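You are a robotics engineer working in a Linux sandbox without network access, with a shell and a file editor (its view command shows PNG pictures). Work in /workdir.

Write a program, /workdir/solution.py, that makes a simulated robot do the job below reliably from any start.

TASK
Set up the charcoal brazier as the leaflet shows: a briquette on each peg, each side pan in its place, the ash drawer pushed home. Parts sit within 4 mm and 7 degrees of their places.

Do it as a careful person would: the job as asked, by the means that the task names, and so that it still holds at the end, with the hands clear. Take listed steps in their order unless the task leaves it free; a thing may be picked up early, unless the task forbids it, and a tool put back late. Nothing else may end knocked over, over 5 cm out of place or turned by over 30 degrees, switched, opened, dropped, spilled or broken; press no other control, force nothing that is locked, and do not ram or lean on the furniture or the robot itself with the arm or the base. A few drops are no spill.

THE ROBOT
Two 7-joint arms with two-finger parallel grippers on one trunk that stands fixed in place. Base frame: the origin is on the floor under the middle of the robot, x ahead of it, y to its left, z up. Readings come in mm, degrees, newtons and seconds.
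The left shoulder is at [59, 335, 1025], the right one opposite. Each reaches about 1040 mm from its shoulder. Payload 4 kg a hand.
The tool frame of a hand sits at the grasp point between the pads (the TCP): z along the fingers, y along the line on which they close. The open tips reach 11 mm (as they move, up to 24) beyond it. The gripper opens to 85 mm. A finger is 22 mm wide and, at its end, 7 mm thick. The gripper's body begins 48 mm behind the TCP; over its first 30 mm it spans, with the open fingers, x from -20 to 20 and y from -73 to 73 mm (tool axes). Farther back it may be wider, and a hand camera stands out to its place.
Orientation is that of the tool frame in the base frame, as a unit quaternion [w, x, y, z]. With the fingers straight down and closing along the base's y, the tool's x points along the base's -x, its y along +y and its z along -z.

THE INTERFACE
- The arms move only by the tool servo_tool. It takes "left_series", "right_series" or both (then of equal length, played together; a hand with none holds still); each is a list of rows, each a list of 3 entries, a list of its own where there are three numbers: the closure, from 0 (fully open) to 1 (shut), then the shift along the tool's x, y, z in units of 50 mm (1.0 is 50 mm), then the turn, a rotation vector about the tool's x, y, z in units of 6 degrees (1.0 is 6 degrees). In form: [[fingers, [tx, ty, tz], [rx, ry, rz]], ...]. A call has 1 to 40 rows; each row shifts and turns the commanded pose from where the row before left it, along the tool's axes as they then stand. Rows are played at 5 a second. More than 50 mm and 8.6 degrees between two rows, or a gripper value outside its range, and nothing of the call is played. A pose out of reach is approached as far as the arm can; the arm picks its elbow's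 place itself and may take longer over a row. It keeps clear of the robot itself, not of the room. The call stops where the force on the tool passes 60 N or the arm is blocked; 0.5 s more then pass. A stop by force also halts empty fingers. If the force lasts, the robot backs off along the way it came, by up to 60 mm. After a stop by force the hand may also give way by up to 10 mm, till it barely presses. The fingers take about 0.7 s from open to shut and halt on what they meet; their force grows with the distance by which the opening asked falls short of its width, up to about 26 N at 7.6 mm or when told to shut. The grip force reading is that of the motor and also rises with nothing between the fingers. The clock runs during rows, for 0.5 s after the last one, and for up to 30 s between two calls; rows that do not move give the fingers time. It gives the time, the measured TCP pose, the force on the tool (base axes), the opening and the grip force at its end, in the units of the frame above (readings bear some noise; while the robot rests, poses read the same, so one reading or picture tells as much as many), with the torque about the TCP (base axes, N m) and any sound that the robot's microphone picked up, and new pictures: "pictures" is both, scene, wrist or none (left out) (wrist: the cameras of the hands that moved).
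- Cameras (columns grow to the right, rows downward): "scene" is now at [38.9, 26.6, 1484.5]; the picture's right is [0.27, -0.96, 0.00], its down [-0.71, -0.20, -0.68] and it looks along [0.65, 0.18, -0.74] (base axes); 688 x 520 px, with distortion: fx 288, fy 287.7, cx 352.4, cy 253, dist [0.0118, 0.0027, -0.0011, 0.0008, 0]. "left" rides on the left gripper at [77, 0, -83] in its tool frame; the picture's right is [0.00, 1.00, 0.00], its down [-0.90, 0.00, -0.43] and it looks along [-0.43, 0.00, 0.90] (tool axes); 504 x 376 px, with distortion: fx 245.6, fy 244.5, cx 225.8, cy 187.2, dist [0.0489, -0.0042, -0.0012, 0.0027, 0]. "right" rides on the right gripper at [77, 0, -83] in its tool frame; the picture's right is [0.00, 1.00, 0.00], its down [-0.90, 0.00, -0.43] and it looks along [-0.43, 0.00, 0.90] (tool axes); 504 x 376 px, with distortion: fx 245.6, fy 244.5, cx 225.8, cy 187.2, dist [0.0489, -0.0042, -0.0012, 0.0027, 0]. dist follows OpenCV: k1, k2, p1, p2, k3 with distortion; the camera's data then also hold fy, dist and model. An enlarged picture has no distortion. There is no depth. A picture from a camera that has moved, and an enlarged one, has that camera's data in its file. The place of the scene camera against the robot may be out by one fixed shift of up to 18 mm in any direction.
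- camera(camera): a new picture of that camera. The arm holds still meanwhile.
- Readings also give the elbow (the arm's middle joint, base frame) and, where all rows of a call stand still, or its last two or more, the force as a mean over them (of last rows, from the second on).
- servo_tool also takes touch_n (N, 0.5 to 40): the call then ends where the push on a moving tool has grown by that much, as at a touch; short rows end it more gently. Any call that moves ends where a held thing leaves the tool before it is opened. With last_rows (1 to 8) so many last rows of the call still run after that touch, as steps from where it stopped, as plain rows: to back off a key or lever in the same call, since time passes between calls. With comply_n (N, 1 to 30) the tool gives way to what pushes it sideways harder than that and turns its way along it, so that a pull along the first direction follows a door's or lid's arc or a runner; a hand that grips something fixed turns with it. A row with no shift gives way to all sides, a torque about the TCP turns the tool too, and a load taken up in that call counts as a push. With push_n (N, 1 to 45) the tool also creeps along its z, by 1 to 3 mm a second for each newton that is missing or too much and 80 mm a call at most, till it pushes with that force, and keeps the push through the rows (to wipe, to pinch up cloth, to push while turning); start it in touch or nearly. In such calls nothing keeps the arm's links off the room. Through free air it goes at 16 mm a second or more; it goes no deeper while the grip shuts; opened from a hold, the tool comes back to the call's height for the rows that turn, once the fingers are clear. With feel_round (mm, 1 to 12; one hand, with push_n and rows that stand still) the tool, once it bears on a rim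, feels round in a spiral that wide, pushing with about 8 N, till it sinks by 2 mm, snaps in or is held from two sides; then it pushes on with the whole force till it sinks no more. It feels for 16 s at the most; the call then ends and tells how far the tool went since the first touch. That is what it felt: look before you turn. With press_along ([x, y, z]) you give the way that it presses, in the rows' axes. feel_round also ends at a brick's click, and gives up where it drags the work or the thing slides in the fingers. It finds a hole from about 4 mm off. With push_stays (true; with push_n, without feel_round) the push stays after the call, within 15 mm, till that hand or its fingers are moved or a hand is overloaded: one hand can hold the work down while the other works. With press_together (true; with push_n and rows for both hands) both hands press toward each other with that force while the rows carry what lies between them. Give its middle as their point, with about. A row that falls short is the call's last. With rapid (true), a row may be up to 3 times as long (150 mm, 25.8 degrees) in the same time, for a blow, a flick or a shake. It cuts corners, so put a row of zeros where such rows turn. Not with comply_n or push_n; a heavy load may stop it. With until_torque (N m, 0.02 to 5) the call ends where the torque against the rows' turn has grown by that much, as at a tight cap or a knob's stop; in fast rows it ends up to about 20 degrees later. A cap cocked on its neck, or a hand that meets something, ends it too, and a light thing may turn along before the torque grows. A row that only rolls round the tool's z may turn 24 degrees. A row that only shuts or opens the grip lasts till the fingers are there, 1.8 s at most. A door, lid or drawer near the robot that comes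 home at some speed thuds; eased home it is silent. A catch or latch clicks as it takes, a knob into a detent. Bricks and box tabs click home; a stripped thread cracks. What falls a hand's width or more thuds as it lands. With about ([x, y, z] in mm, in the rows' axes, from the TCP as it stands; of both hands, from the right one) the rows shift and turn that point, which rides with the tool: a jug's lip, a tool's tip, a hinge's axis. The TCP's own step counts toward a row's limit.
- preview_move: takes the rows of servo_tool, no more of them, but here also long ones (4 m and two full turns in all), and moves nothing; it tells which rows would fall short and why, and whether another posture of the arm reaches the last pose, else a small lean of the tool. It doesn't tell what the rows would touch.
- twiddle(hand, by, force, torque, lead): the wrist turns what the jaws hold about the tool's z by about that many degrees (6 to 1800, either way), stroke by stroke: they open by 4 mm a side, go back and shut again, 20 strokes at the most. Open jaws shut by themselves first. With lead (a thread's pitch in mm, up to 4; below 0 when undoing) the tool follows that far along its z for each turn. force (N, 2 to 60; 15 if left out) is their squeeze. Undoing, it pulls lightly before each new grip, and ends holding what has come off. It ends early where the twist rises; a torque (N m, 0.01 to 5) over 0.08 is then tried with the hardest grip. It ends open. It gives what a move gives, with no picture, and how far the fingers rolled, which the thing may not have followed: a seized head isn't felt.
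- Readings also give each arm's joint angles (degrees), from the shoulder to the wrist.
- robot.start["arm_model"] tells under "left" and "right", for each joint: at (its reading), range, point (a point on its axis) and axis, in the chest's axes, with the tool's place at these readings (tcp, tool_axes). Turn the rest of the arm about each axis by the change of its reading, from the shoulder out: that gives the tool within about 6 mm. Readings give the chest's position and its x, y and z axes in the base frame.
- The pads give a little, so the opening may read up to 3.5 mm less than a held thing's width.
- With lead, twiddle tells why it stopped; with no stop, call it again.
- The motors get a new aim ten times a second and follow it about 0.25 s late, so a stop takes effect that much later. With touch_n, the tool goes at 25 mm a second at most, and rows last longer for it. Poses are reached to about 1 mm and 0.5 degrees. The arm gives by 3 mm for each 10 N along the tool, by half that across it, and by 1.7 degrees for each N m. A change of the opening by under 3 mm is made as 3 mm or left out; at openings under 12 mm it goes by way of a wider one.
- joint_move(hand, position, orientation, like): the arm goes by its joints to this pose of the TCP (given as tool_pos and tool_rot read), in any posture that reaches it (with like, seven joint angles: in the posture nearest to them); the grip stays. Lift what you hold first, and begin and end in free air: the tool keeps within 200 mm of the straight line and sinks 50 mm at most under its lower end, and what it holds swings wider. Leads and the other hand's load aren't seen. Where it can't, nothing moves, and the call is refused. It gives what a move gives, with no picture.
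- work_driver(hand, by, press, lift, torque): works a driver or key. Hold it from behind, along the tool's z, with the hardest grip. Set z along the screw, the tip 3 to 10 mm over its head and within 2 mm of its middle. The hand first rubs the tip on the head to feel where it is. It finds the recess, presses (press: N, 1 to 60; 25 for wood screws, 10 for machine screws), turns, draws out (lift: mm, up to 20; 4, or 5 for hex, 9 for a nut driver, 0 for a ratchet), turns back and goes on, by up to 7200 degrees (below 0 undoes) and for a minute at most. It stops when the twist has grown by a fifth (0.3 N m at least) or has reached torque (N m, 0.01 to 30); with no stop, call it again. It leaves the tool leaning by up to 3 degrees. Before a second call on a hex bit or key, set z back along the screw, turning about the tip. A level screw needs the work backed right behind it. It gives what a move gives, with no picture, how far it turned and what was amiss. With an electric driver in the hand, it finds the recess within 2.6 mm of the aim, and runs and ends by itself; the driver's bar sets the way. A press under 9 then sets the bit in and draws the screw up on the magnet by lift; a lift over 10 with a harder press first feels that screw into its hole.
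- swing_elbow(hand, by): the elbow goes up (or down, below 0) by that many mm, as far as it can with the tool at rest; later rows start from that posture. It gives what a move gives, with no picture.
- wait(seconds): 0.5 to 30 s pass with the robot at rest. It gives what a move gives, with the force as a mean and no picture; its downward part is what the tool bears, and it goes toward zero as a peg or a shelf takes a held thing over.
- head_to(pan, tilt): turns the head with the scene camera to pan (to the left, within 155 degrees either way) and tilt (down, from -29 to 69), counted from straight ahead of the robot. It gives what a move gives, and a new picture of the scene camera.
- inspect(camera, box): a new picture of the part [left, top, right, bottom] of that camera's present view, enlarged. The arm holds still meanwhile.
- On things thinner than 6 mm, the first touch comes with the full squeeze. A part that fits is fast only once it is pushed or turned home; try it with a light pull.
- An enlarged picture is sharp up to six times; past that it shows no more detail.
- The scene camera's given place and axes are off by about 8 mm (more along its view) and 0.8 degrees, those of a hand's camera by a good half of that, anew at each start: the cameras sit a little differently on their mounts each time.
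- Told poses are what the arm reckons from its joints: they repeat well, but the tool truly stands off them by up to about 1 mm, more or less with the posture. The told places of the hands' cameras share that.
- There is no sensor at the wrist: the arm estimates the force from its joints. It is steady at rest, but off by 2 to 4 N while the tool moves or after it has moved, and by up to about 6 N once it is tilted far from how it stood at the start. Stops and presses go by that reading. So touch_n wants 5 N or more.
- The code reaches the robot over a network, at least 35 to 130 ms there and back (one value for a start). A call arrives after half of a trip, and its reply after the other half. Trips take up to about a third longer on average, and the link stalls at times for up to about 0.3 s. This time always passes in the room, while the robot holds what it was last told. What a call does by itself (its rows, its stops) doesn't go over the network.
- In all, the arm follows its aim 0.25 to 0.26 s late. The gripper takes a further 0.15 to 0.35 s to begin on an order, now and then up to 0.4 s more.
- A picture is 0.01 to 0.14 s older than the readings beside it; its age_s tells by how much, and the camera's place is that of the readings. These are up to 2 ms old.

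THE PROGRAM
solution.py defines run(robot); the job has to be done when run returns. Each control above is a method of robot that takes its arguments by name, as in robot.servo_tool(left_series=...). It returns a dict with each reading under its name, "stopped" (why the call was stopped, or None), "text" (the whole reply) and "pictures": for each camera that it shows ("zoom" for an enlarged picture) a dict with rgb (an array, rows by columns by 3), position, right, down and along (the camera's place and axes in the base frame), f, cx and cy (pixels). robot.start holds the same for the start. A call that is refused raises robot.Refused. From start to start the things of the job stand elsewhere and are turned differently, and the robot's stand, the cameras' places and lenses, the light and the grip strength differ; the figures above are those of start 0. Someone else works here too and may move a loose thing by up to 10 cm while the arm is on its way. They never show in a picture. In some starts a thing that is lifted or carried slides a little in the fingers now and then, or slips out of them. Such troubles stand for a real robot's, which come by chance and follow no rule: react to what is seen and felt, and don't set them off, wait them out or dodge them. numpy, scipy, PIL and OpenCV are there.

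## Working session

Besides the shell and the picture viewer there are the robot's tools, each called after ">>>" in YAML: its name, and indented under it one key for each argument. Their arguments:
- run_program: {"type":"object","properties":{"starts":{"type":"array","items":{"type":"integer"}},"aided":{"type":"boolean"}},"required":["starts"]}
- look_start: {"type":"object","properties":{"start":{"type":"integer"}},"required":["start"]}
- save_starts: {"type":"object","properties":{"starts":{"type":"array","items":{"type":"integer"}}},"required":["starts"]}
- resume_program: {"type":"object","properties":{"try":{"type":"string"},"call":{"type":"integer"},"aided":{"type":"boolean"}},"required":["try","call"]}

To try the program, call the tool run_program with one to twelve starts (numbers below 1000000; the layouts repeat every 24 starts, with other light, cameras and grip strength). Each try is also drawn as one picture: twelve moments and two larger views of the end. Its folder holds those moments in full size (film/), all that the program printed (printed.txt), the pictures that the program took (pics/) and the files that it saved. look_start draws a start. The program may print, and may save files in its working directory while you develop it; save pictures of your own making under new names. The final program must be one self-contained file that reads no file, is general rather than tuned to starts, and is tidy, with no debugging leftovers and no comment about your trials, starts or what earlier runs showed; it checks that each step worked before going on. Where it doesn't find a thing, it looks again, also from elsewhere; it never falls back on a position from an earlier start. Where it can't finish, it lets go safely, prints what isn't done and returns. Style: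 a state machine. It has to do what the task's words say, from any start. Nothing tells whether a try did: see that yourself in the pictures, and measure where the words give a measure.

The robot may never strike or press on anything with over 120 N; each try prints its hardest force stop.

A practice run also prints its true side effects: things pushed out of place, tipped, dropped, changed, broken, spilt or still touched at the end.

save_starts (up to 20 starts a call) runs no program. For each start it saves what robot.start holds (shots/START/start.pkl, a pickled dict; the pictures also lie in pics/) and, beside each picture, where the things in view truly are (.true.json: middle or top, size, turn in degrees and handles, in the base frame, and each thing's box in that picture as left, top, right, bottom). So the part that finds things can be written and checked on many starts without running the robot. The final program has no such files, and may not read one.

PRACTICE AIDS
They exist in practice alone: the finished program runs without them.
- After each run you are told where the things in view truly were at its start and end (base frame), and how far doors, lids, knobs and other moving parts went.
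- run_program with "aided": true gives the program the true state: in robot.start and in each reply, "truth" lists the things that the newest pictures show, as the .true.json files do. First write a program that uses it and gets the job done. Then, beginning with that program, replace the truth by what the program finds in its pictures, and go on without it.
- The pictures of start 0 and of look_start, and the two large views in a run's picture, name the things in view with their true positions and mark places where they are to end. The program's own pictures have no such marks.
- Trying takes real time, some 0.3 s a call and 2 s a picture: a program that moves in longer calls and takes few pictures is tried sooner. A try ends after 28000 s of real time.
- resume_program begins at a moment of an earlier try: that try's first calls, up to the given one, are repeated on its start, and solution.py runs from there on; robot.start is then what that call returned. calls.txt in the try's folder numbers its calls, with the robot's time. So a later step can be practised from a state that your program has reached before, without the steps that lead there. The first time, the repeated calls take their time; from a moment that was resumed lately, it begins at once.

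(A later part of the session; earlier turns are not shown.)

```bash
cd /workdir && cat src/1_geometry.py src/2_parts.py
```

```text
"""Set up the charcoal brazier as its leaflet shows.

The leaflet's order is: fire grate, six briquettes, kimchi and corn pans, chilli and garlic pans,
grill plate, ash drawer. Each part is found with the hand cameras by fitting its shape to the
pictures, carried to its seat (by way of the table where one grip cannot do it) and checked there.

Lengths are in mm and angles in degrees. A pose is a 4 x 4 matrix, in the base frame unless said
otherwise; most helpers also take stacks of poses.
"""
from collections import namedtuple
from functools import lru_cache
from itertools import product

import cv2
import numpy as np
from numpy.linalg import inv, norm
from scipy.spatial.transform import Rotation


# ------------------------------------------------------------------------------------------ poses

def unit(v):
    return v / np.maximum(norm(v, axis=-1, keepdims=True), 1e-9)


def dot(a, b):
    return (a * b).sum(-1)


def pose(shift=(0, 0, 0), turn=(0, 0, 0)):
    """The pose of a shift and a rotation vector."""
    shift, turn = np.broadcast_arrays(np.asarray(shift, float), np.asarray(turn, float))
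    T = np.zeros(shift.shape[:-1] + (4, 4))
    rotation = Rotation.from_rotvec(np.radians(turn.reshape(-1, 3)))
    T[..., :3, :3] = rotation.as_matrix().reshape(T[..., :3, :3].shape)
    T[..., :3, 3] = shift
    T[..., 3, 3] = 1
    return T


X, Y, Z = np.eye(3)
FINGERS_DOWN = pose(turn=180 * X)


def spin(angle):
    return pose(turn=np.multiply.outer(angle, Z))


def raised(T, height):
    return pose(np.multiply.outer(height, Z)) @ T


def backed(tool, distance):
    """The tool drawn back along its fingers."""
    return tool @ pose(np.multiply.outer(distance, -Z))


def apply(T, points):
    return points @ np.swapaxes(T[..., :3, :3], -1, -2) + (T[:3, 3] if T.ndim == 2 else T[..., None, :3, 3])


def rotvec(T):
    return Rotation.from_matrix(T[..., :3, :3]).as_rotvec(degrees=True)


def between(A, B):
    """Shift and rotation vector that lead from A to B, in A's axes."""
    step = inv(A) @ B
    return np.r_[step[:3, 3], rotvec(step)]


def angle_of(a, b):
    return np.degrees(np.arccos(np.clip(dot(unit(a), unit(b)), -1, 1)))


def bearing(v):
    return np.degrees(np.arctan2(v[..., 1], v[..., 0]))


def swing(a, b):
    """The rotation vector of the shortest turn from direction a to direction b."""
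    return unit(np.cross(a, b)) * angle_of(a, b)


def arc(radius, z=0.0, start=0, end=360, count=12):
    a = np.radians(np.linspace(start, end, count, endpoint=end - start < 360))
    return np.c_[radius * np.cos(a), radius * np.sin(a), np.full(count, z)]


def lattice(*axes):
    return np.array(list(product(*axes)), float)


# ------------------------------------------------------------------------------------------- hand

OPEN = 85.0
LENS = np.array([77.0, 0.0, -83.0])
LENS_AXIS = unit(np.array([-0.43, 0.0, 0.90]))


def fingertip(gap):
    """How far the tips reach beyond the TCP at this opening."""
    return np.sqrt(57.5 ** 2 - (gap / 2 - 5.7) ** 2) - 33


@lru_cache(maxsize=None)
def hand_balls(gap):
    """The hand as balls (x, y, z, radius) in the tool frame."""
    pad, tip = gap / 2, fingertip(gap)
    joints = np.array([[pad + 7.5, tip - 44.5], [pad + 25.5, tip - 51], [62, -63 - gap * 0.28], [13, -77]])
    finger = [lattice((-11, 0, 11), (pad, pad + 7), [tip], [0]),
              lattice((-7.5, 0, 7.5), [pad + 3.5], tip - np.arange(3.5, 18, 4.5), [3.7]),
              lattice((-5, 5), [pad + 6], tip - np.arange(22, 42, 6), [6.3])]
    for a, b, sides, count in ((0, 1, (-6, 6), 3), (1, 2, (-3, 3), 5), (0, 3, (-12, 0, 12), 6)):
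        finger += [lattice(sides, [y], [z], [8.5]) for y, z in np.linspace(joints[a], joints[b], count)]
    finger = np.vstack(finger)
    body = [lattice([0], (-22, 0, 22), [-84], [24]), lattice([0], [0], (-115, -140, -170), [41]),
            lattice([0], [0], (-205, -240, -275, -310), [50]), lattice([58], (-28, 0, 28), [-168], [27]),
            [[79, 0, -104, 26], [-38, 0, -106, 30]]]
    return np.vstack([finger, finger * [1, -1, 1, 1]] + body)


def grip_at(point, heading, tilt, width, past):
    """The tool with its pads on a point and its tips `past` beyond it.

    The camera stands toward the heading, and the fingers lean that way by the tilt.
    """
    return pose(point) @ spin(heading) @ pose(turn=-tilt * Y) @ FINGERS_DOWN @ pose((past - fingertip(width)) * Z)


# ----------------------------------------------------------------------------------------- solids

def polygon_distance(corners, points):
    """Signed distance of plane points from a polygon."""
    side = np.roll(corners, -1, 0) - corners
    x, y = points[:, :1] - corners[:, 0], points[:, 1:] - corners[:, 1]
    t = np.clip((x * side[:, 0] + y * side[:, 1]) / dot(side, side), 0, 1)
    distance = np.hypot(x - t * side[:, 0], y - t * side[:, 1]).min(1)
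    crossing = ((y < 0) != (y < side[:, 1])) & ((x * side[:, 1] < y * side[:, 0]) == (side[:, 1] > 0))
    return np.where(crossing.sum(1) % 2, -distance, distance)


def intersected(a, b):
    return np.where((a > 0) & (b > 0), np.hypot(a, b), np.maximum(a, b))


class Turned:
    """A profile of (radius, z) corners swept round z, by `half` degrees either way from x."""

    def __init__(self, profile, steps, at=np.eye(4), half=180):
        self.profile, self.at, self.half = np.array(profile, float), at, half
        m, rings = len(profile), steps + (half < 180)
        self.vertices = apply(at, np.stack([arc(r, z, -half, half, rings) for r, z in profile], 1).reshape(-1, 3))
        self.faces = [[i * m + j, (i + 1) % rings * m + j, (i + 1) % rings * m + (j + 1) % m, i * m + (j + 1) % m]
                      for i in range(steps) for j in range(m)]
        if half < 180:
            self.faces += [list(range(m)), list(range(rings * m - 1, steps * m - 1, -1))]

    def distance(self, points):
        p = apply(inv(self.at), points)
        r = np.hypot(p[:, 0], p[:, 1])
        distance = polygon_distance(self.profile, np.c_[r, p[:, 2]])
        if self.half < 180:
            return intersected(distance, r * np.sin(np.radians(np.minimum(abs(bearing(p)) - self.half, 90))))
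        return distance


class Extruded:
    """A convex outline drawn up from one height to another."""

    def __init__(self, outline, low, high, at=np.eye(4)):
        self.outline, self.low, self.high, self.at = np.array(outline, float), low, high, at
        n = len(outline)
        self.vertices = apply(at, np.array([[x, y, z] for z in (low, high) for x, y in outline], float))
        self.faces = [[i, (i + 1) % n, n + (i + 1) % n, n + i] for i in range(n)]
        self.faces += [list(range(n - 1, -1, -1)), list(range(n, 2 * n))]

    def distance(self, points):
        p = apply(inv(self.at), points)
        return intersected(polygon_distance(self.outline, p[:, :2]),
                           np.maximum(self.low - p[:, 2], p[:, 2] - self.high))


def block(x0, x1, y0, y1, z0, z1, at=np.eye(4)):
    return Extruded([(x0, y0), (x1, y0), (x1, y1), (x0, y1)], z0, z1, at)


class Shape:
    """A rigid thing: its solids, the edges that a camera can see, and the ways to grip it.

    `lines` are marks on its surface, as (from, to, surface normal). `period` is the turn about z
    after which it looks the same. `grips` are (tool pose, width between the pads, cost).
    """

    SPREAD = 12  # the jaws open this much wider than what they take

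    def __init__(self, solids, spacing, period=360, lines=(), grips=()):
        self.solids, self.period = solids, period
        self.vertices = np.vstack([solid.vertices for solid in solids])
        self.centre = (self.vertices.min(0) + self.vertices.max(0)) / 2
        self.radius = norm(self.vertices - self.centre, axis=1).max()
        self.triangles = np.array([solid.vertices[[face[0], face[i], face[i + 1]]] for solid in solids
                                   for face in solid.faces for i in range(1, len(face) - 1)])
        edges = [edge for solid in solids for edge in self.edges(solid)]
        edges += [(a, b, normal, normal, True) for a, b, normal in lines]
        samples = [np.r_[a + t * (b - a), unit(b - a), left, right, sharp] for a, b, left, right, sharp in edges
                   for count in [max(1, round(norm(b - a) / spacing))] for t in (np.arange(count) + 0.5) / count]
        self.points, self.tangents, self.left, self.right, sharp = np.split(np.array(samples), [3, 6, 9, 12], 1)
        self.sharp = sharp[:, 0] > 0
        sparse = np.unique(np.floor(self.points / 14), axis=0, return_index=True)[1]
        self.skin = np.c_[self.points[sparse], np.zeros(len(sparse))]
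        self.grips = Grips(*map(np.array, zip(*[grip for grip in grips if self.admits(*grip[:2])]))) if grips else None

    @staticmethod
    def edges(solid):
        """A solid's edges as (from, to, normals of the two faces, whether it is a crease)."""
        normals = {}
        for face in solid.faces:
            corners = solid.vertices[face]
            normal = unit(np.cross(corners, np.roll(corners, -1, 0)).sum(0).round(6))
            for pair in zip(face, face[1:] + face[:1]):
                normals.setdefault(tuple(sorted(pair)), []).append(normal)
        for pair, (left, right) in normals.items():
            a, b = solid.vertices[list(pair)]
            if norm(b - a) > 0.5 and min(norm(left), norm(right)) > 0.5 and left @ right < 0.9999:
                yield a, b, left, right, left @ right < 0.8

    def distance(self, points, within):
        """Distance of points (in the shape's frame) from it; infinite where it is well over `within`."""
        distance = np.full(len(points), np.inf)
        for solid in self.solids:
            outside = np.maximum(solid.vertices.min(0) - points, points - solid.vertices.max(0)).max(1)
            near = np.flatnonzero(outside < within)
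            if len(near):
                distance[near] = np.minimum(distance[near], solid.distance(points[near]))
        return distance

    def admits(self, tool, width):
        """Whether the open hand gets to this grip without touching the shape."""
        balls = hand_balls(round(width + self.SPREAD))
        points = apply(backed(tool, [0, 12, 24]), balls[:, :3]).reshape(-1, 3)
        radii = np.tile(balls[:, 3], 3)
        return (self.distance(points, radii + 3) - radii).min() > 1.5


Grips = namedtuple("Grips", "tools widths costs")


# ------------------------------------------------------------------------------------------ parts

def lean_cost(tilt):
    """Upright fingers are best, and a camera over the hand is better than one under it."""
    return (tilt / 45) ** 2 * (1 if tilt > 0 else 1.6)


def brazier_shape():
    """The ash drawer's slot opens toward -x."""
    trough = Turned([(82, 78), (131.4, 78), (131.4, 105.8), (127.7, 105.8), (127.7, 84), (82, 84)], 72)
    bowl = Turned([(42, 50), (82, 50), (82, 108), (76, 108), (76, 64), (64.5, 64), (61, 60), (61, 56), (42, 56)], 60)
    dividers = [block(82, 127.7, -1, 1, 84, 97, spin(angle)) for angle in (45, 135, 225, 315)]
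    housing = [block(-116, 75, -60, 60, 4, 12), block(-116, 75, -60, -45, 12, 50), block(-116, 75, 45, 60, 12, 50),
               block(-116, -60, -45, 45, 44, 50)]
    return Shape([trough, bowl] + dividers + housing, 4)


def grate_shape():
    disc = Turned([(0, 0), (58.5, 0), (59.9, 1.5), (59.9, 8), (0, 8)], 60)
    post = Turned([(0, 8), (6.9, 8), (6.9, 42.8), (5.7, 44), (0, 44)], 20)
    pegs = [Turned([(0, 8), (3.6, 8), (3.6, 16), (1.7, 20), (0, 20)], 12, pose(foot)) for foot in arc(41, count=6)]
    ribs = [(*apply(spin(angle), lattice((22, 52), [side], [8.3])), Z)
            for angle in range(30, 360, 60) for side in (-1.5, 1.5)]
    grips = [(grip_at((0, 0, 32), heading, tilt, 14, 11), 14, lean_cost(tilt))
             for heading in range(0, 360, 15) for tilt in (0, 10, 20, 30, 40, 50, 60)]
    return Shape([disc, post] + pegs, 2.5, 60, ribs, grips)


def plate_shape():
    dome = [(81, 10), (52, 19.5), (27, 24.8), (10, 26.5)]
    body = Turned([(0, 0), (72, 0), (72, 6), (81, 6)] + dome + [(0, 26.5)], 60)
    knob = Turned([(0, 26.5), (9.8, 26.5), (9.8, 47.2), (8, 49), (0, 49)], 20)
    slots = [(*apply(spin(angle), np.array([[a, side, za], [b, side, zb]])), Z) for angle in range(0, 360, 15)
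             for side in (-0.9, 0.9) for a, za, b, zb in ((28, 25, 52, 20), (52, 20, 70, 14.2))]
    grips = [(grip_at((0, 0, 39 + tilt / 25), heading, tilt, 20, 9), 20, lean_cost(tilt))
             for heading in range(0, 360, 15) for tilt in (0, 15, 30, 42, 54, 62, 69, 75)]
    return Shape([body, knob], 4, 15, slots, grips)


def briquette_shape():
    """Upright, with flats toward +x and -x.

    Grips aside of the middle let the fingers in between two neighbours, low ones stand a lying
    briquette up, and those on its ends get it out of a narrow place.
    """
    bore = [(a, b, normal) for z, normal in ((36, Z), (0, -Z)) for rim in [arc(5.3, z, count=18)]
            for a, b in zip(rim, np.roll(rim, 1, 0))]
    flats, corners = range(30, 360, 60), range(0, 360, 60)
    grips = [(spin(heading) @ grip_at((aside, 0, 25 - abs(tilt) / 20), 0, tilt, 32, 9), 32,
              lean_cost(tilt) + abs(aside) / 12) for heading in flats for aside in (-9, 0, 9)
             for tilt in (-40, -30, -20, -10, 0, 6, 12, 20, 30, 40, 50, 60, 68)]
    grips += [(grip_at((0, 0, 20), heading, tilt, width, 5), width, lean_cost(tilt) + width / 5 - 4.5)
              for headings, width in ((flats, 32), (corners, 37)) for heading in headings for tilt in range(-70, 71, 10)]
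    grips += [(pose(18 * Z) @ spin(heading) @ pose(turn=side * X) @ grip_at((0, 0, 0), 0, 0, 36, 3), 36, 5)
              for heading in range(0, 360, 15) for side in (-90, 90)]
    return Shape([Extruded(arc(18.4, 0, 30, 390, 6)[:, :2], 0, 36)], 2, 60, bore, grips)


PAN_CENTRE = pose(-93.4 * X)


def pan_shape():
    """A quarter ring that bulges toward +x; the pads take its two curved walls."""
    body = Turned([(87.3, 0), (122.3, 0), (125.2, 6), (124.4, 34), (85.2, 34), (84.4, 6)], 36, PAN_CENTRE, 43)
    grips = [(PAN_CENTRE @ spin(along) @ grip_at((104.8, 0, 42 - depth - 8), heading, tilt, 42, 0), 42,
              lean_cost(tilt) * 1.5 + (along / 35) ** 2 + cost)
             for along in (-32, -24, -12, 0, 12, 24, 32) for heading in (90, 270)
             for tilt in (-30, -20, -10, 0, 10, 20, 28, 36, 45, 55) for depth, cost in ((15, 0), (11, 0.6))]
    return Shape([body], 3, grips=grips)


def drawer_shape():
    """The handle is toward -x. It is taken by the handle, or pinched by a wall."""
    wall = [(-64, -42), (96.5, -42), (97, -40), (-64, -40)]
    corner = [(96.5, -42), (104, -37.5), (102, -36.5), (97, -40)]
    outlines = [wall, corner] + [[(x, -y) for x, y in reversed(outline)] for outline in (wall, corner)]
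    solids = [Extruded(outline, 0, 28) for outline in outlines]
    solids += [block(102, 104, -37.5, 37.5, 0, 28), block(-65, 103, -41, 41, 1, 2), block(-68, -64, -48, 48, 0, 35),
               block(-104, -68, -7.5, 7.5, 8.5, 27.5)]
    tilts = (-50, -40, -30, -20, -10, 0, 8, 15, 20, 25, 30, 35, 42, 50, 60)
    holds = [((-87, 0, 19), 0, 16, 0), ((-95, 0, 19), 0, 16, 0.5), ((103, 0, 20), 90, 2, 2)]
    holds += [((x, y, 20), 0, 2, 1) for x in (-46, -30, -12, 10) for y in (-41, 41)]
    holds += [((-66, y, 27), 90, 6, 2) for y in (-25, 25)]
    grips = [(grip_at(point, heading + side, tilt, width, 10 - abs(tilt) / 15), width, lean_cost(tilt) / 2 + cost)
             for point, heading, width, cost in holds for side in (0, 180) for tilt in tilts]
    return Shape(solids, 4, grips=grips)


def leaflet_shape():
    """A stand that leans back toward +x from the foot of its face."""
    return Shape([Extruded([(0, 0), (190, 0), (97, 265)], -210, 210, pose(turn=90 * X))], 10)


def drawer_pushes():
    """Tool poses, in the drawer's frame, with an edge of the shut fingertips at the handle's end."""
    pushes = [(pose((-104, 0, 18), roll * X) @ grip_at((0, 0, 0), side, tilt * sign, 0, 0) @ pose(-11 * sign * X), 0,
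               (roll / 60) ** 2 + ((tilt - 35) / 40) ** 2)
              for roll in (-70, -60, -50, -35, -20, 0, 20, 35, 50, 60, 70) for tilt in (0, 5, 10, 15, 20, 30, 40, 50)
              for side, sign in ((0, 1), (180, -1))]
    pushes += [(grip_at((-111, 0, 17), side * heading, tilt, 0, 6), 0, 0.5 + (tilt / 70) ** 2)
               for side in (1, -1) for heading in (75, 90) for tilt in (30, 45, 55, 65, 72)]
    return Grips(*map(np.array, zip(*pushes)))


BRAZIER, GRATE, PLATE, BRIQUETTE = brazier_shape(), grate_shape(), plate_shape(), briquette_shape()
PAN, DRAWER, LEAFLET, PUSHES = pan_shape(), drawer_shape(), leaflet_shape(), drawer_pushes()
END_OVER_END = pose(36 * Z, 180 * X)  # a briquette is the same either way up
ON_ITS_SIDE = pose((-18, 0, 16), 90 * Y)

# Seats in the brazier's frame, but a briquette's in the grate's.
GRATE_SEAT = pose(56 * Z)
PEG_SEATS = spin(np.arange(0, 360, 60)) @ pose((41, 0, 8), 30 * Z)
PAN_SEATS = {food: spin(angle) @ pose(84 * Z) @ inv(PAN_CENTRE)
             for food, angle in (("kimchi", 0), ("corn", -90), ("chilli", 180), ("garlic", 90))}
PLATE_SEAT = pose(102 * Z)
DRAWER_SEAT = pose((-52, 0, 12))
DRAWER_FRONT = np.array([-88.0, 0, 20])  # amid what shows of the drawer when it is home
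DRAWER_TRAVEL = 168
DRAWER_HELD = 132  # no farther out than this, the slot holds the drawer up
BOARD = 8  # thickness of the boards that the parts may lie on


class Thing:
    """Something on the table; its pose is None while it is not known."""

    def __init__(self, name, shape, seat=None, colour=None):
        self.name, self.shape, self.seat, self.colour = name, shape, seat, colour
        self.pose = None
        self.seated = False
        self.setbacks = 0

    @property
    def centre(self):
        return apply(self.pose, self.shape.centre)

    @property
    def foot(self):
        return apply(self.pose, self.shape.vertices)[:, 2].min()


def clearance(balls, poses, things, floor):
    """How far balls, given in the frame of each of the poses, keep from the things and the floor."""
    stack, room = poses.reshape(-1, 4, 4), []
    for batch in np.array_split(stack, len(stack) * len(balls) // 40000 + 1):
        points, radii = apply(batch, balls[:, :3]).reshape(-1, 3), np.tile(balls[:, 3], len(batch))
        distance = points[:, 2] - floor
        for thing in things:
            offset = points - thing.centre
            near = np.flatnonzero(np.einsum("ij,ij->i", offset, offset) < (thing.shape.radius + radii + 25) ** 2)
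            if len(near):
                local = apply(inv(thing.pose), points[near])
                distance[near] = np.minimum(distance[near], thing.shape.distance(local, radii[near] + 25))
        room.append((distance - radii).reshape(-1, len(balls)).min(1))
    return np.concatenate(room).reshape(poses.shape[:-2])
```

```bash
cd /workdir && cat src/3_vision.py
```

```text
# ----------------------------------------------------------------------------------------- vision

# Colours are ranges of log brightness, log red/green and log green/blue, counted from the table's wood.
COLOURS = {
    "wood": ((-0.6, 0.3), (-0.06, 0.08), (-0.1, 0.1)),
    "board": ((-0.2, 0.6), (-0.36, -0.22), (-0.55, -0.33)),
    "white": ((0.2, 1.2), (-0.4, -0.18), (-0.55, -0.22)),
    "steel": ((-0.7, 1.0), (-0.42, -0.18), (-0.65, -0.35)),
    "dark": ((-3.0, -0.45), (-0.42, -0.12), (-0.65, -0.3)),
    "charcoal": ((-3.0, -0.45), (-0.45, -0.28), (-0.7, -0.48)),
    "rust": ((-1.8, 0.3), (0.1, 0.7), (-0.1, 0.7)),
    "brass": ((-1.0, 0.4), (-0.2, 0.12), (0.22, 1.2)),
    "yellow": ((-0.3, 0.6), (-0.32, -0.08), (0.12, 1.3)),
    "red": ((-0.9, 0.2), (0.33, 1.2), (-0.2, 0.7)),
    "green": ((-1.2, 0.1), (-1.2, -0.5), (0.1, 1.2)),
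}
COLOUR_SLACK = np.array([0.15, 0.06, 0.08], np.float32)
FAINT = 0.035  # the log contrast per pixel of an edge that is just visible

# Seen from above, a shape has its colour at the core points, not at those around, and edges at its rim's height.
Look = namedtuple("Look", "core around rim")
LOOKS = {
    BRAZIER: Look(np.vstack([arc(r, 106, count=24) for r in (95, 120)]),
                  np.vstack([arc(r, 106, count=24) for r in (70, 150)]), 106),
    GRATE: Look(np.vstack([arc(r, 8, count=r // 3) for r in (15, 35, 52)]), arc(72, 8, count=24), 8),
    PLATE: Look(np.vstack([arc(r, 10, count=r // 3) for r in (25, 50, 72)]), arc(95, 10, count=24), 10),
    BRIQUETTE: Look(np.vstack([arc(r, 20, count=r) for r in (4, 11)]), arc(30, 20, count=18), 36),
    PAN: Look(apply(PAN_CENTRE, np.vstack([arc(r, 34, -39, 39, 14) for r in (93, 105, 117)])),
              apply(PAN_CENTRE, np.vstack([arc(r, 34, -50, 50, 14) for r in (75, 135)]
                                          + [arc(r, 34, -50, 50, 2) for r in (90, 100, 110, 120)])), 34),
    DRAWER: Look(lattice(range(-50, 100, 20), (-30, 0, 30), [28]), lattice((-110, 125), (-30, 30), [28]), 28),
    LEAFLET: Look(lattice((15, 60), range(-190, 191, 38), [0]), lattice((-15, -50), range(-190, 191, 38), [0]), 0),
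}


def signs_of(shape, colour):
    """What to look for in overhead maps: (layer, weight, points[, edge directions])."""
    core, around, height = LOOKS[shape]
    rim = shape.sharp & (abs(shape.points[:, 2] - height) < 2.5) & (abs(shape.tangents[:, 2]) < 0.1)
    share = {DRAWER: 0.25, BRIQUETTE: 1, LEAFLET: 1}.get(shape, 0.7)
    signs = [(colour, share, core), (colour, -share * (0 if shape is DRAWER else 0.8), around)]
    if shape is DRAWER:
        signs += [("dark", 0.2, lattice((-95, -86, -77), (-3, 3), [28]))]
    if shape is LEAFLET:
        signs = [(name, weight / 2, points) for name, weight, points in signs]
        signs += [(colour, 0.5, lattice((45, 65), range(-190, 191, 38), [150]))]
    return signs + [("edges", 1.5 * (1 - share), shape.points[rim], shape.tangents[rim])] * (share < 1)


def blurred(image, sigma):
    return cv2.GaussianBlur(image, (0, 0), sigma)


def edge_field(image):
    """For each pixel a vector at twice the angle of its edge's normal, of length 1 at a clear edge."""
    gx, gy = (cv2.Sobel(image, cv2.CV_32F, *order, scale=1 / 8) for order in ((1, 0), (0, 1)))
    xx, yy = dot(gx, gx), dot(gy, gy)
    return np.dstack([xx - yy, 2 * dot(gx, gy)]) / (xx + yy + FAINT ** 2)[..., None]


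def edge_code(tangents):
    """What the edge field reads on a clear edge that runs along these plane directions."""
    x, y = np.moveaxis(unit(tangents), -1, 0)
    return np.stack([y * y - x * x, -2 * x * y], -1)


def hidden(eye, points, triangles):
    """Which points lie behind one of the triangles, seen from the eye."""
    a, b, c = np.moveaxis(triangles - eye, 1, 0)
    volume = dot(a, np.cross(b, c))
    a, b, c, volume = (values[volume < -1e-6] for values in (a, b, c, volume))
    u, v, w = (unit(points - eye) @ np.cross(p, q).T for p, q in ((a, b), (b, c), (c, a)))
    distance = norm(points - eye, axis=1, keepdims=True) - 0.8
    return ((u < 0) & (v < 0) & (w < 0) & (volume > (u + v + w) * distance)).any(1)


class Camera:
    """How a camera truly sits against its told pose, and how it renders the table's wood."""

    def __init__(self, name):
        self.name = name
        self.mount, self.doubt = np.eye(4), 12
        self.wood = np.array([4.6, 0.46, 0.65], np.float32)

    def balance(self, views):
        tones = np.vstack([view.tones[::3, ::3].reshape(-1, 3) for view in views])
        for width in (1.5, 1, 0.7, 0.5):
            near = (abs(tones - self.wood) < width * np.array([0.4, 0.08, 0.1])).all(1)
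            if near.sum() > 100:
                self.wood = np.median(tones[near], 0)


class View:
    """A picture, freed of distortion, with the camera that took it."""

    def __init__(self, picture, camera, tool=None, gap=OPEN):
        self.camera = camera
        self.told = pose(picture["position"])
        self.told[:3, :3] = Rotation.from_matrix(np.c_[picture["right"], picture["down"], picture["along"]]).as_matrix()
        self.lens = np.array([[picture["f"], 0, picture["cx"]], [0, picture.get("fy", picture["f"]), picture["cy"]], Z])
        self.size = picture["rgb"].shape[1::-1]
        source = cv2.initUndistortRectifyMap(self.lens, np.array(picture.get("dist", np.zeros(5)), float), None,
                                             self.lens, self.size, cv2.CV_32FC1)
        self.rgb = rgb = cv2.remap(blurred(picture["rgb"].astype(np.float32), 0.6), *source, cv2.INTER_LINEAR)
        self.image = np.log(rgb + 10)
        red, green, blue = cv2.split(np.log(rgb + 4))
        self.tones = np.dstack([(red + green + blue) / 3, red - green, green - blue])
        self.clear = cv2.remap(np.ones(rgb.shape[:2], np.float32), *source, cv2.INTER_LINEAR).astype(np.uint8)
        self.clear = cv2.erode(self.clear, np.ones((5, 5)), borderValue=0)
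        if tool is not None:
            balls = hand_balls(round(gap))
            for centre, radius in zip(apply(inv(self.pose) @ tool, balls[:, :3]), balls[:, 3] + camera.doubt):
                if centre[2] > radius + 10:
                    middle = tuple(int(value) for value in self.pixels(centre).round())
                    cv2.circle(self.clear, middle, int(self.lens[0, 0] * radius / centre[2]), 0, -1)
        self.layers = {}

    @property
    def pose(self):
        return self.told @ self.camera.mount

    def pixels(self, points):
        """Where points in the camera's frame lie in the picture."""
        return points[..., :2] / np.maximum(points[..., 2:], 1) * self.lens.diagonal()[:2] + self.lens[:2, 2]

    def read(self, layer, pixels):
        """A layer's values at the pixels, and whether these are in clear view."""
        u, v = np.moveaxis(np.clip(pixels + 0.5, 0, np.subtract(self.size, 1)).astype(int), -1, 0)
        return layer[v, u], self.clear[v, u]

    def colour(self, name):
        """How well each pixel has this colour, from 0 to 1."""
        if name not in self.layers:
            low, high = np.transpose(COLOURS[name]).astype(np.float32) + self.camera.wood
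            excess = np.maximum(np.maximum(low - self.tones, self.tones - high), 0) / COLOUR_SLACK
            self.layers[name] = np.exp(-dot(excess, excess))
        return self.layers[name]

    def edges(self, sigma):
        if sigma not in self.layers:
            self.layers[sigma] = blurred(edge_field(self.image) * self.clear[..., None], sigma)
        return self.layers[sigma]

    def outline(self, shape, poses, samples):
        """Pixels and picture directions of a shape's edge samples, and which of them the shape shows."""
        local = inv(self.pose) @ poses
        points = apply(local, shape.points[samples])
        tangents = shape.tangents[samples] @ np.swapaxes(local[..., :3, :3], -1, -2)
        along = tangents[..., :2] - tangents[..., 2:] * points[..., :2] / np.maximum(points[..., 2:], 1)
        sight = inv(local)[..., None, :3, 3] - shape.points[samples]
        left, right = dot(sight, shape.left[samples]) > 0, dot(sight, shape.right[samples]) > 0
        return self.pixels(points), along, (left != right) | (left & shape.sharp[samples])

    def unhidden(self, shape, at, things, samples):
        """Those of a shape's samples that neither it nor one of the things covers."""
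        eye, centre = self.pose[:3, 3], apply(at, shape.centre)
        points = apply(at, shape.points[samples])
        free = ~(hidden(eye, points, apply(at, shape.triangles)) & self.outline(shape, at, samples)[2])
        for thing in things:
            share = np.clip((thing.centre - eye) @ (centre - eye) / norm(centre - eye) ** 2, 0, 1)
            if norm(eye + share * (centre - eye) - thing.centre) < thing.shape.radius + shape.radius:
                free &= ~hidden(eye, points, apply(thing.pose, thing.shape.triangles))
        return samples[free]

    def match(self, shape, at, things, reach):
        """The picture's edges next to a shape's visible samples: samples, pixels, normals and strengths."""
        pixels, _, shown = self.outline(shape, at, slice(None))
        samples = np.flatnonzero(shown & (self.read(self.clear, pixels)[1] > 0))
        samples = self.unhidden(shape, at, things, samples[::len(samples) // 700 + 1])
        if not len(samples):
            return samples, np.zeros((0, 2)), np.zeros((0, 2)), np.zeros(0)
        pixels, along, _ = self.outline(shape, at, samples)
        along = unit(along)
        normals = along @ [[0, 1], [-1, 0]]
        steps = np.arange(-reach - 1, reach + 1.1, 0.5)
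        lines = [pixels[:, None] + side * along[:, None] + steps[:, None] * normals[:, None] for side in (-1.5, 0, 1.5)]
        profile = sum(cv2.remap(self.rgb, line.astype(np.float32), None, cv2.INTER_LINEAR,
                                borderMode=cv2.BORDER_REPLICATE) for line in lines) / 3
        slope = norm(profile[:, 2:] - profile[:, :-2], axis=2)
        before, here, after, steps = slope[:, :-2], slope[:, 1:-1], slope[:, 2:], steps[2:-2]
        contrast = (here >= before) * (here > after) * here / (profile[:, 2:-2].mean(2) + 10)
        best = (np.minimum(contrast, 0.25) ** 0.7 * np.exp(-1.4 * (steps / reach) ** 2)).argmax(1)
        before, here, after, contrast = (values[np.arange(len(best)), best] for values in (before, here, after, contrast))
        offsets = steps[best] + (contrast > 0) * 0.25 * (before - after) / np.minimum(before - 2 * here + after, -1e-6)
        strengths = contrast ** 2 / (contrast ** 2 + FAINT ** 2)
        return samples, pixels + offsets[:, None] * normals, normals, strengths


# A fit's quality is the share of its edges that the pictures bear out; `seen` is the share in view.
Fit = namedtuple("Fit", "pose quality seen")
CONVINCING = 0.48  # the least quality that is believed
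SURE = 0.58  # a quality that clutter does not reach by chance


def adjust(shape, views, place, spread, things=(), reaches=(4, 2.5, 2, 1.5)):
    """Parameters, each within about its spread of zero, that put a shape's edges on those of the pictures.

    `place(x, view)` is the shape's pose for the parameters x, as that view's camera has to see it.
    """
    x, nudges = np.zeros(len(spread)), np.vstack([np.zeros(len(spread)), np.eye(len(spread)) * 0.01])
    for reach in reaches:
        matches = [view.match(shape, place(x, view), things, reach) for view in views]
        strengths = np.concatenate([match[3] for match in matches])
        weights = strengths * 120 / max(len(strengths) / len(views), 60)
        for _ in range(3):
            misses = np.concatenate([
                dot(view.pixels(apply(inv(view.pose) @ place(x + nudges, view), shape.points[samples])) - found, normals)
                for view, (samples, found, normals, _) in zip(views, matches)], 1)
            slopes = (misses[1:] - misses[0]) / 0.01
            pull = slopes * weights / (1 + (misses[0] / max(reach / 5, 0.4)) ** 2) / len(spread) * 6 / 4
            x = x - np.linalg.solve(pull @ slopes.T + np.diag(spread ** -2.0), pull @ misses[0] + x / spread ** 2)
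    close = (strengths / (1 + (misses[0] / 0.8) ** 4)).sum() / (len(strengths) + 8)
    found, possible = sum(agreement(shape, place(x, view), view, match[0], 0.6) for view, match in zip(views, matches))
    quality = np.sqrt(close * max(found, 0) / (possible + 8))
    shown = sum(view.outline(shape, place(x, view), slice(None))[2].sum() for view in views)
    return x, quality, len(strengths) / min(shown, 700 * len(views))


def moved(start, pivot, x):
    """A pose shifted by x[:3] and turned by x[3:], both about and along the pivot's axes."""
    return pivot @ pose(x[..., :3], x[..., 3:6]) @ inv(pivot) @ start


def fit(shape, start, views, spread, things=(), pivot=None, reaches=(4, 2.5, 2, 1.5)):
    pivot = pose(apply(start, shape.centre)) if pivot is None else pivot
    x, quality, seen = adjust(shape, views, lambda x, _: moved(start, pivot, x), np.array(spread, float), things, reaches)
    return Fit(moved(start, pivot, x), quality, seen)


def agreement(shape, poses, view, samples, sigma):
    """How much of the shape's edges the view shows at each of the poses, and how much it could show."""
    pixels, along, shown = view.outline(shape, poses, samples)
    field, clear = view.read(view.edges(sigma), pixels)
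    weights = np.minimum(norm(along, axis=-1), 1) * shown * clear
    return np.array([(dot(field, edge_code(along)) * weights).sum(-1), weights.sum(-1)])


def hunt(shape, starts, views, spread, things=(), pivot=None, colour=None, caution=0):
    """The pose, within about the spread of one of the starts, that agrees best with the views.

    With caution, a pose has to agree the better the farther it is from the first start.
    """
    random = np.random.default_rng(0)
    pivot = pose(apply(starts[0], shape.centre)) if pivot is None else pivot
    some = random.permutation(len(shape.points))[:900]
    if shape is BRIQUETTE:
        samples = [some[:220]] * len(views)
    else:
        samples = [view.unhidden(shape, starts[0], things, some[view.outline(shape, starts[0], some)[2]])[:220]
                   for view in views]
    poses = starts
    for sigma, scale in ((2.5, 1), (2.5, 0.5), (1.5, 0.3), (1.5, 0.2), (0.8, 0.12), (0.8, 0.07)):
        count = 900 if scale == 1 else 300
        steps = random.normal(size=(count, 6)) * spread * scale
        poses = np.concatenate([poses, moved(poses[np.arange(count) % len(poses)], pivot, steps)])
        found, possible = sum(agreement(shape, poses, view, chosen, sigma) for view, chosen in zip(views, samples))
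        scores = found / (possible + 0.15 * possible.max() + 1)
        if colour:
            cores = apply(poses, LOOKS[shape].core)
            values, clear = np.concatenate([view.read(view.colour(colour), view.pixels(apply(inv(view.pose), cores)))
                                            for view in views], -1)
            scores += 0.3 * (values * clear).sum(-1) / (clear.sum(-1) + 1)
        if caution:
            steps = inv(pivot) @ poses @ inv(starts[0]) @ pivot
            scores -= caution * norm(np.c_[steps[:, :3, 3], rotvec(steps)] / spread, axis=1) ** 2
        poses = poses[np.argsort(-scores)[:int(40 * scale) + 3]]
    return poses[0]


def track(shape, start, views, spread, things, pivot=None):
    """The fit of a shape that is likely to be at the start, or within about the spread of it."""
    spread = np.array(spread, float)
    near = hunt(shape, start[None], views, spread, things, pivot, caution=0.01)
    return fit(shape, near, views, spread / 2, things, pivot, reaches=(2.5, 2, 1.5))


class Overhead:
    """Level maps of a square, in colours and edges, merged from several views."""

    def __init__(self, views, centre, half, cell, brazier=None):
        self.views, self.cell, self.count = views, cell, 2 * round(half / cell)
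        self.corner = np.asarray(centre[:2]) - self.count * cell / 2
        self.brazier, self.maps = brazier, {}

    def points(self, height):
        steps = np.arange(self.count, dtype=np.float32) * self.cell
        return np.dstack(np.broadcast_arrays(steps + self.corner[0], steps[:, None] + self.corner[1], height))

    def warp(self, view, layer, height):
        plane = np.c_[np.eye(4)[:, :2] * self.cell, np.r_[self.corner, height, 1]]
        return cv2.warpPerspective(layer, view.lens @ inv(view.pose)[:3] @ plane, (self.count, self.count),
                                   flags=cv2.INTER_LINEAR | cv2.WARP_INVERSE_MAP)

    def weight(self, view, height):
        """Near and steep views count most, but not where the brazier's trough is in their way."""
        eye = view.pose[:3, 3]
        sight = self.points(height) - eye
        clear = self.warp(view, view.clear.astype(np.float32), height) * (sight @ view.pose[:3, 2] > 0)
        if self.brazier is not None and height < self.brazier[2, 3] + 60:
            for rim in apply(self.brazier, np.outer((78, 106), Z)):
                clear *= norm(eye + sight * (rim[2] - eye[2]) / sight[..., 2:] - rim, axis=-1) > 131
        return (clear * (1000 * sight[..., 2] / dot(sight, sight)) ** 4).astype(np.float32)[..., None]

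    def layer(self, name, height):
        """The map of a colour or of the edges at a height; zero where no view shows it."""
        if (name, height) not in self.maps:
            if height not in self.maps:
                weights = [self.weight(view, height) for view in self.views]
                self.maps[height] = weights / (sum(weights) + 1e-3)
            if name == "edges":
                layers = [edge_field(self.warp(view, view.image, height)) for view in self.views]
            else:
                layers = [self.warp(view, view.colour(name), height)[..., None] for view in self.views]
            merged = blurred(sum(w * layer for w, layer in zip(self.maps[height], layers)), 1)
            self.maps[name, height] = np.atleast_3d(merged)
        return self.maps[name, height]

    def peaks(self, signs, turns, level):
        """Level poses at which the signs are borne out, with their scores, the best first."""
        best, best_turn = np.full((self.count, self.count), -1.0), np.zeros((self.count, self.count))
        for turn in turns:
            score = 0
            for name, weight, points, *tangents in signs:
                cells = (apply(spin(turn), points)[:, :2] / self.cell).round().astype(int)
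                size = abs(cells).max()
                values = edge_code(apply(spin(turn), tangents[0])[:, :2]) if tangents else np.ones((len(points), 1))
                kernel = np.zeros((2 * size + 1, 2 * size + 1, values.shape[1]), np.float32)
                np.add.at(kernel, (cells[:, 1] + size, cells[:, 0] + size), values * weight / len(points))
                layer = self.layer(name, round(level + points[0, 2]))
                score = score + sum(cv2.filter2D(layer[..., k], -1, kernel[..., k], borderType=cv2.BORDER_CONSTANT)
                                    for k in range(values.shape[1]))
            best_turn[score > best] = turn
            best = np.maximum(best, score)
        size = 2 * round(12 / self.cell) + 1
        top = (best == cv2.dilate(best, np.ones((size, size)))) & (best > 0.3)
        order = np.argsort(-best[top])
        return list(zip(best[top][order], pose(self.points(level)[top][order]) @ spin(best_turn[top][order])))

    def tumbled(self, shape, colour, table):
        """Poses, at any lean, in which a shape fills a patch of its colour, with their scores."""
        space = np.dstack([self.layer(colour, round(table + height)) for height in range(0, 200, 8)]).swapaxes(0, 1)
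        origin, cells = np.r_[self.corner, table], np.array([self.cell, self.cell, 8])
        core, around, _ = LOOKS[shape]
        random, patch = np.random.default_rng(0), origin + np.argwhere(space > 0.6) * cells
        if not len(patch):
            return []

        def filled(poses, points):
            index = np.clip((apply(poses, points) - origin) / cells + 0.5, 0, np.subtract(space.shape, 1)).astype(int)
            return space[tuple(np.moveaxis(index, -1, 0))].mean(-1)

        def rate(poses):
            sunk = np.maximum(table - apply(poses, core)[..., 2].min(-1), 0) / 30
            return filled(poses, core) - 0.8 * filled(poses, around) - sunk - (tilt_of(poses) > 90)

        poses = pose(random.choice(patch, 12000), random.normal(size=(12000, 3)) * [35, 35, 0])
        poses = poses @ spin(random.uniform(0, 360, 12000)) @ pose(-random.choice(core, 12000))
        poses = poses[np.argsort(-rate(poses))[:200]]
        for scale in np.geomspace(15, 2, 14):
            steps = random.normal(size=(12, len(poses), 6)) * scale * (np.arange(12) > 0)[:, None, None]
            tried = moved(poses, poses @ pose(core.mean(0)), steps)
            poses = tried[rate(tried).argmax(0), np.arange(len(poses))]
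        found = []
        for score, at in sorted(zip(rate(poses), poses), key=lambda peak: -peak[0]):
            if all(norm(at[:3, 3] - other[:3, 3]) > 30 for _, other in found):
                found.append((score, at))
        return found[:4]


def clearest(views, point, count):
    """The views that show a point from nearest, with nothing of the hand in the way."""
    def merit(view):
        local = apply(inv(view.pose), point + arc(25, count=6))
        return view.read(view.clear, view.pixels(local))[1].mean() ** 2 * (local[0, 2] > 0) / norm(local[0])
    return [view for view in sorted(views, key=merit, reverse=True)[:count] if merit(view) > 0]


def tilt_of(T):
    return angle_of(T[..., :3, 2], Z)


def levelled(T, about):
    """The pose turned upright about one of its points."""
    return moved(T, pose(apply(T, about)), np.r_[0, 0, 0, swing(T[:3, 2], Z)])


def stances(shape, guess):
    """Sets of poses to begin a hunt from: at the guess, leaning there, and for a briquette also lying."""
    centre = apply(guess, shape.centre)
    turns = spin(np.arange(0, shape.period, 4) if shape.period < 360 else [0])
    if shape in (BRAZIER, LEAFLET):
        return [guess[None]]
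    leans = pose(turn=np.vstack([arc(8, count=6), arc(16, count=10), arc(27, count=14)]))
    middle = guess if tilt_of(guess) > 30 and shape is not BRIQUETTE else levelled(guess, shape.centre)
    leaning = ((pose(centre) @ leans @ pose(-centre) @ middle)[:, None] @ turns[::2]).reshape(-1, 4, 4)
    feet = [apply(T, shape.skin[:, :3])[..., 2].min(-1) for T in (guess, leaning)]
    sets = [guess @ turns, raised(leaning, feet[0] - feet[1])]
    if shape is BRIQUETTE:
        lying = (spin(np.arange(0, 180, 10)) @ pose(turn=90 * Y))[:, None] @ spin(np.array([0, 20, 40]))
        sets.append(pose(centre) @ lying.reshape(-1, 4, 4) @ pose(-shape.centre))
    return sets


def pin_down(thing, guess, views, things, slack=4):
    """The fit of a thing that stands within about `slack` of the guess, level or leaning."""
    shape = thing.shape
    lean = 1 if shape in (BRAZIER, LEAFLET) else 4
    spread = np.array([slack, slack, lean, lean, lean, min(slack, 8) * 100 / max(shape.radius, 100)])
    guesses = [guess] + [hunt(shape, starts, views, spread, things, colour=thing.colour) for starts in stances(shape, guess)]
    fits = [fit(shape, start, views, spread, things) for start in guesses]
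    best = fits[np.argmax([found.quality + 0.02 * (found is fits[0]) for found in fits])]
    if tilt_of(best.pose) > 12:
        return best
    level = fit(shape, levelled(best.pose, shape.centre), views, (2, 2, lean, 0.01, 0.01, 3), things, reaches=(3, 2, 1.5))
    return level if lean == 1 or level.quality > best.quality - 0.02 else best


def facing(views, brazier):
    """The brazier's pose, turned so that its dividers and its slot are where the views show them."""
    points = BRAZIER.points
    dividers = np.flatnonzero((points[:, 2] > 96) & (abs(dot(BRAZIER.tangents, unit(points * [1, 1, 0]))) > 0.9))
    turned = brazier @ spin(np.arange(90))
    turned = turned[sum(agreement(BRAZIER, turned, view, dividers, 1)[0] for view in views).argmax()]
    mouth = np.flatnonzero((points[:, 2] < 51) & (points[:, 0] < -85))
    return max(turned @ spin(np.arange(0, 360, 90)), key=lambda T: sum(
        agreement(BRAZIER, T, view, view.unhidden(BRAZIER, T, (), mouth), 1)[0] for view in views))


def calibrate(views, brazier, spread):
    """Find how the views' cameras sit, and return the fit of the brazier that they all show."""
    cameras = list(dict.fromkeys(view.camera for view in views))

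    def mounts(x, camera):
        part = x[..., 6 * cameras.index(camera) + 6:]
        return camera.mount @ pose(part[..., :3], part[..., 3:6])

    def place(x, view):
        return view.pose @ inv(view.told @ mounts(x, view.camera)) @ moved(brazier, brazier, x)

    spreads = np.array([10, 10, spread, 0.01, 0.01, 3] + [6, 6, 9, 0.6, 0.6, 0.6] * len(cameras))
    x, quality, seen = adjust(BRAZIER, views, place, spreads, reaches=(12, 9, 6, 4, 3, 2, 2, 1.5))
    if quality > CONVINCING:
        for camera in cameras:
            camera.mount, camera.doubt = mounts(x, camera), 3
    return Fit(moved(brazier, brazier, x), quality, seen)


class Ground:
    """Where the table top is bare wood or bare board, as gathered from all views."""

    HALF, CELL = 800, 5

    def __init__(self, centre):
        self.centre, self.table = centre[:2], centre[2]
        self.votes, self.top = 0, None

    def note(self, views):
        self.grid = Overhead(views, self.centre, self.HALF, self.CELL)
        self.votes += np.dstack([self.grid.layer("wood", self.table), self.grid.layer("board", self.table + BOARD)])

    def find_edge(self):
        """Mark the cells of the table top: the hull of the wood that hangs together with that next to the brazier."""
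        wood = cv2.morphologyEx((self.votes[..., 0] > 0.6).astype(np.uint8), cv2.MORPH_OPEN, np.ones((3, 3)))
        labels = cv2.connectedComponents(wood | (self.votes[..., 1] > 0.6))[1]
        near = norm(self.grid.points(0)[..., :2] - self.centre, axis=-1) < 220
        wood &= np.isin(labels, labels[near & (wood > 0)])
        self.top = np.zeros_like(wood)
        if wood.any():
            cv2.fillConvexPoly(self.top, cv2.convexHull(cv2.findNonZero(wood)), 1)

    def at(self, layer, points):
        u, v = np.moveaxis(np.clip((points[..., :2] - self.grid.corner) / self.CELL + 0.5, 0, len(layer) - 1), -1, 0)
        return layer[v.astype(int), u.astype(int)]

    def spots(self, shape, others):
        """Poses in which a shape stands on one level, clear of the others and of the table's edge."""
        inner, spots = cv2.erode(self.top, np.ones((7, 7))), []
        sole = shape.skin[shape.skin[:, 2] < 15, :3]
        for kind, height in enumerate((self.table, self.table + BOARD)):
            bare = (self.votes[..., kind] > 0.5) & (self.votes[..., kind] > 3 * self.votes[..., 1 - kind])
            bare = cv2.erode(cv2.morphologyEx(bare * inner, cv2.MORPH_CLOSE, np.ones((3, 3))), np.ones((5, 5)))
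            places = self.grid.points(height)[::5, ::5][bare[::5, ::5] > 0]
            poses = (pose(places)[:, None] @ spin(np.arange(0, shape.period, 15))).reshape(-1, 4, 4)
            spots.append(poses[self.at(bare, apply(poses, sole)).all(1)])
        spots = np.random.default_rng(0).permutation(np.concatenate(spots))[:2500]
        return spots[clearance(shape.skin, spots, others, -np.inf) > 20]
```

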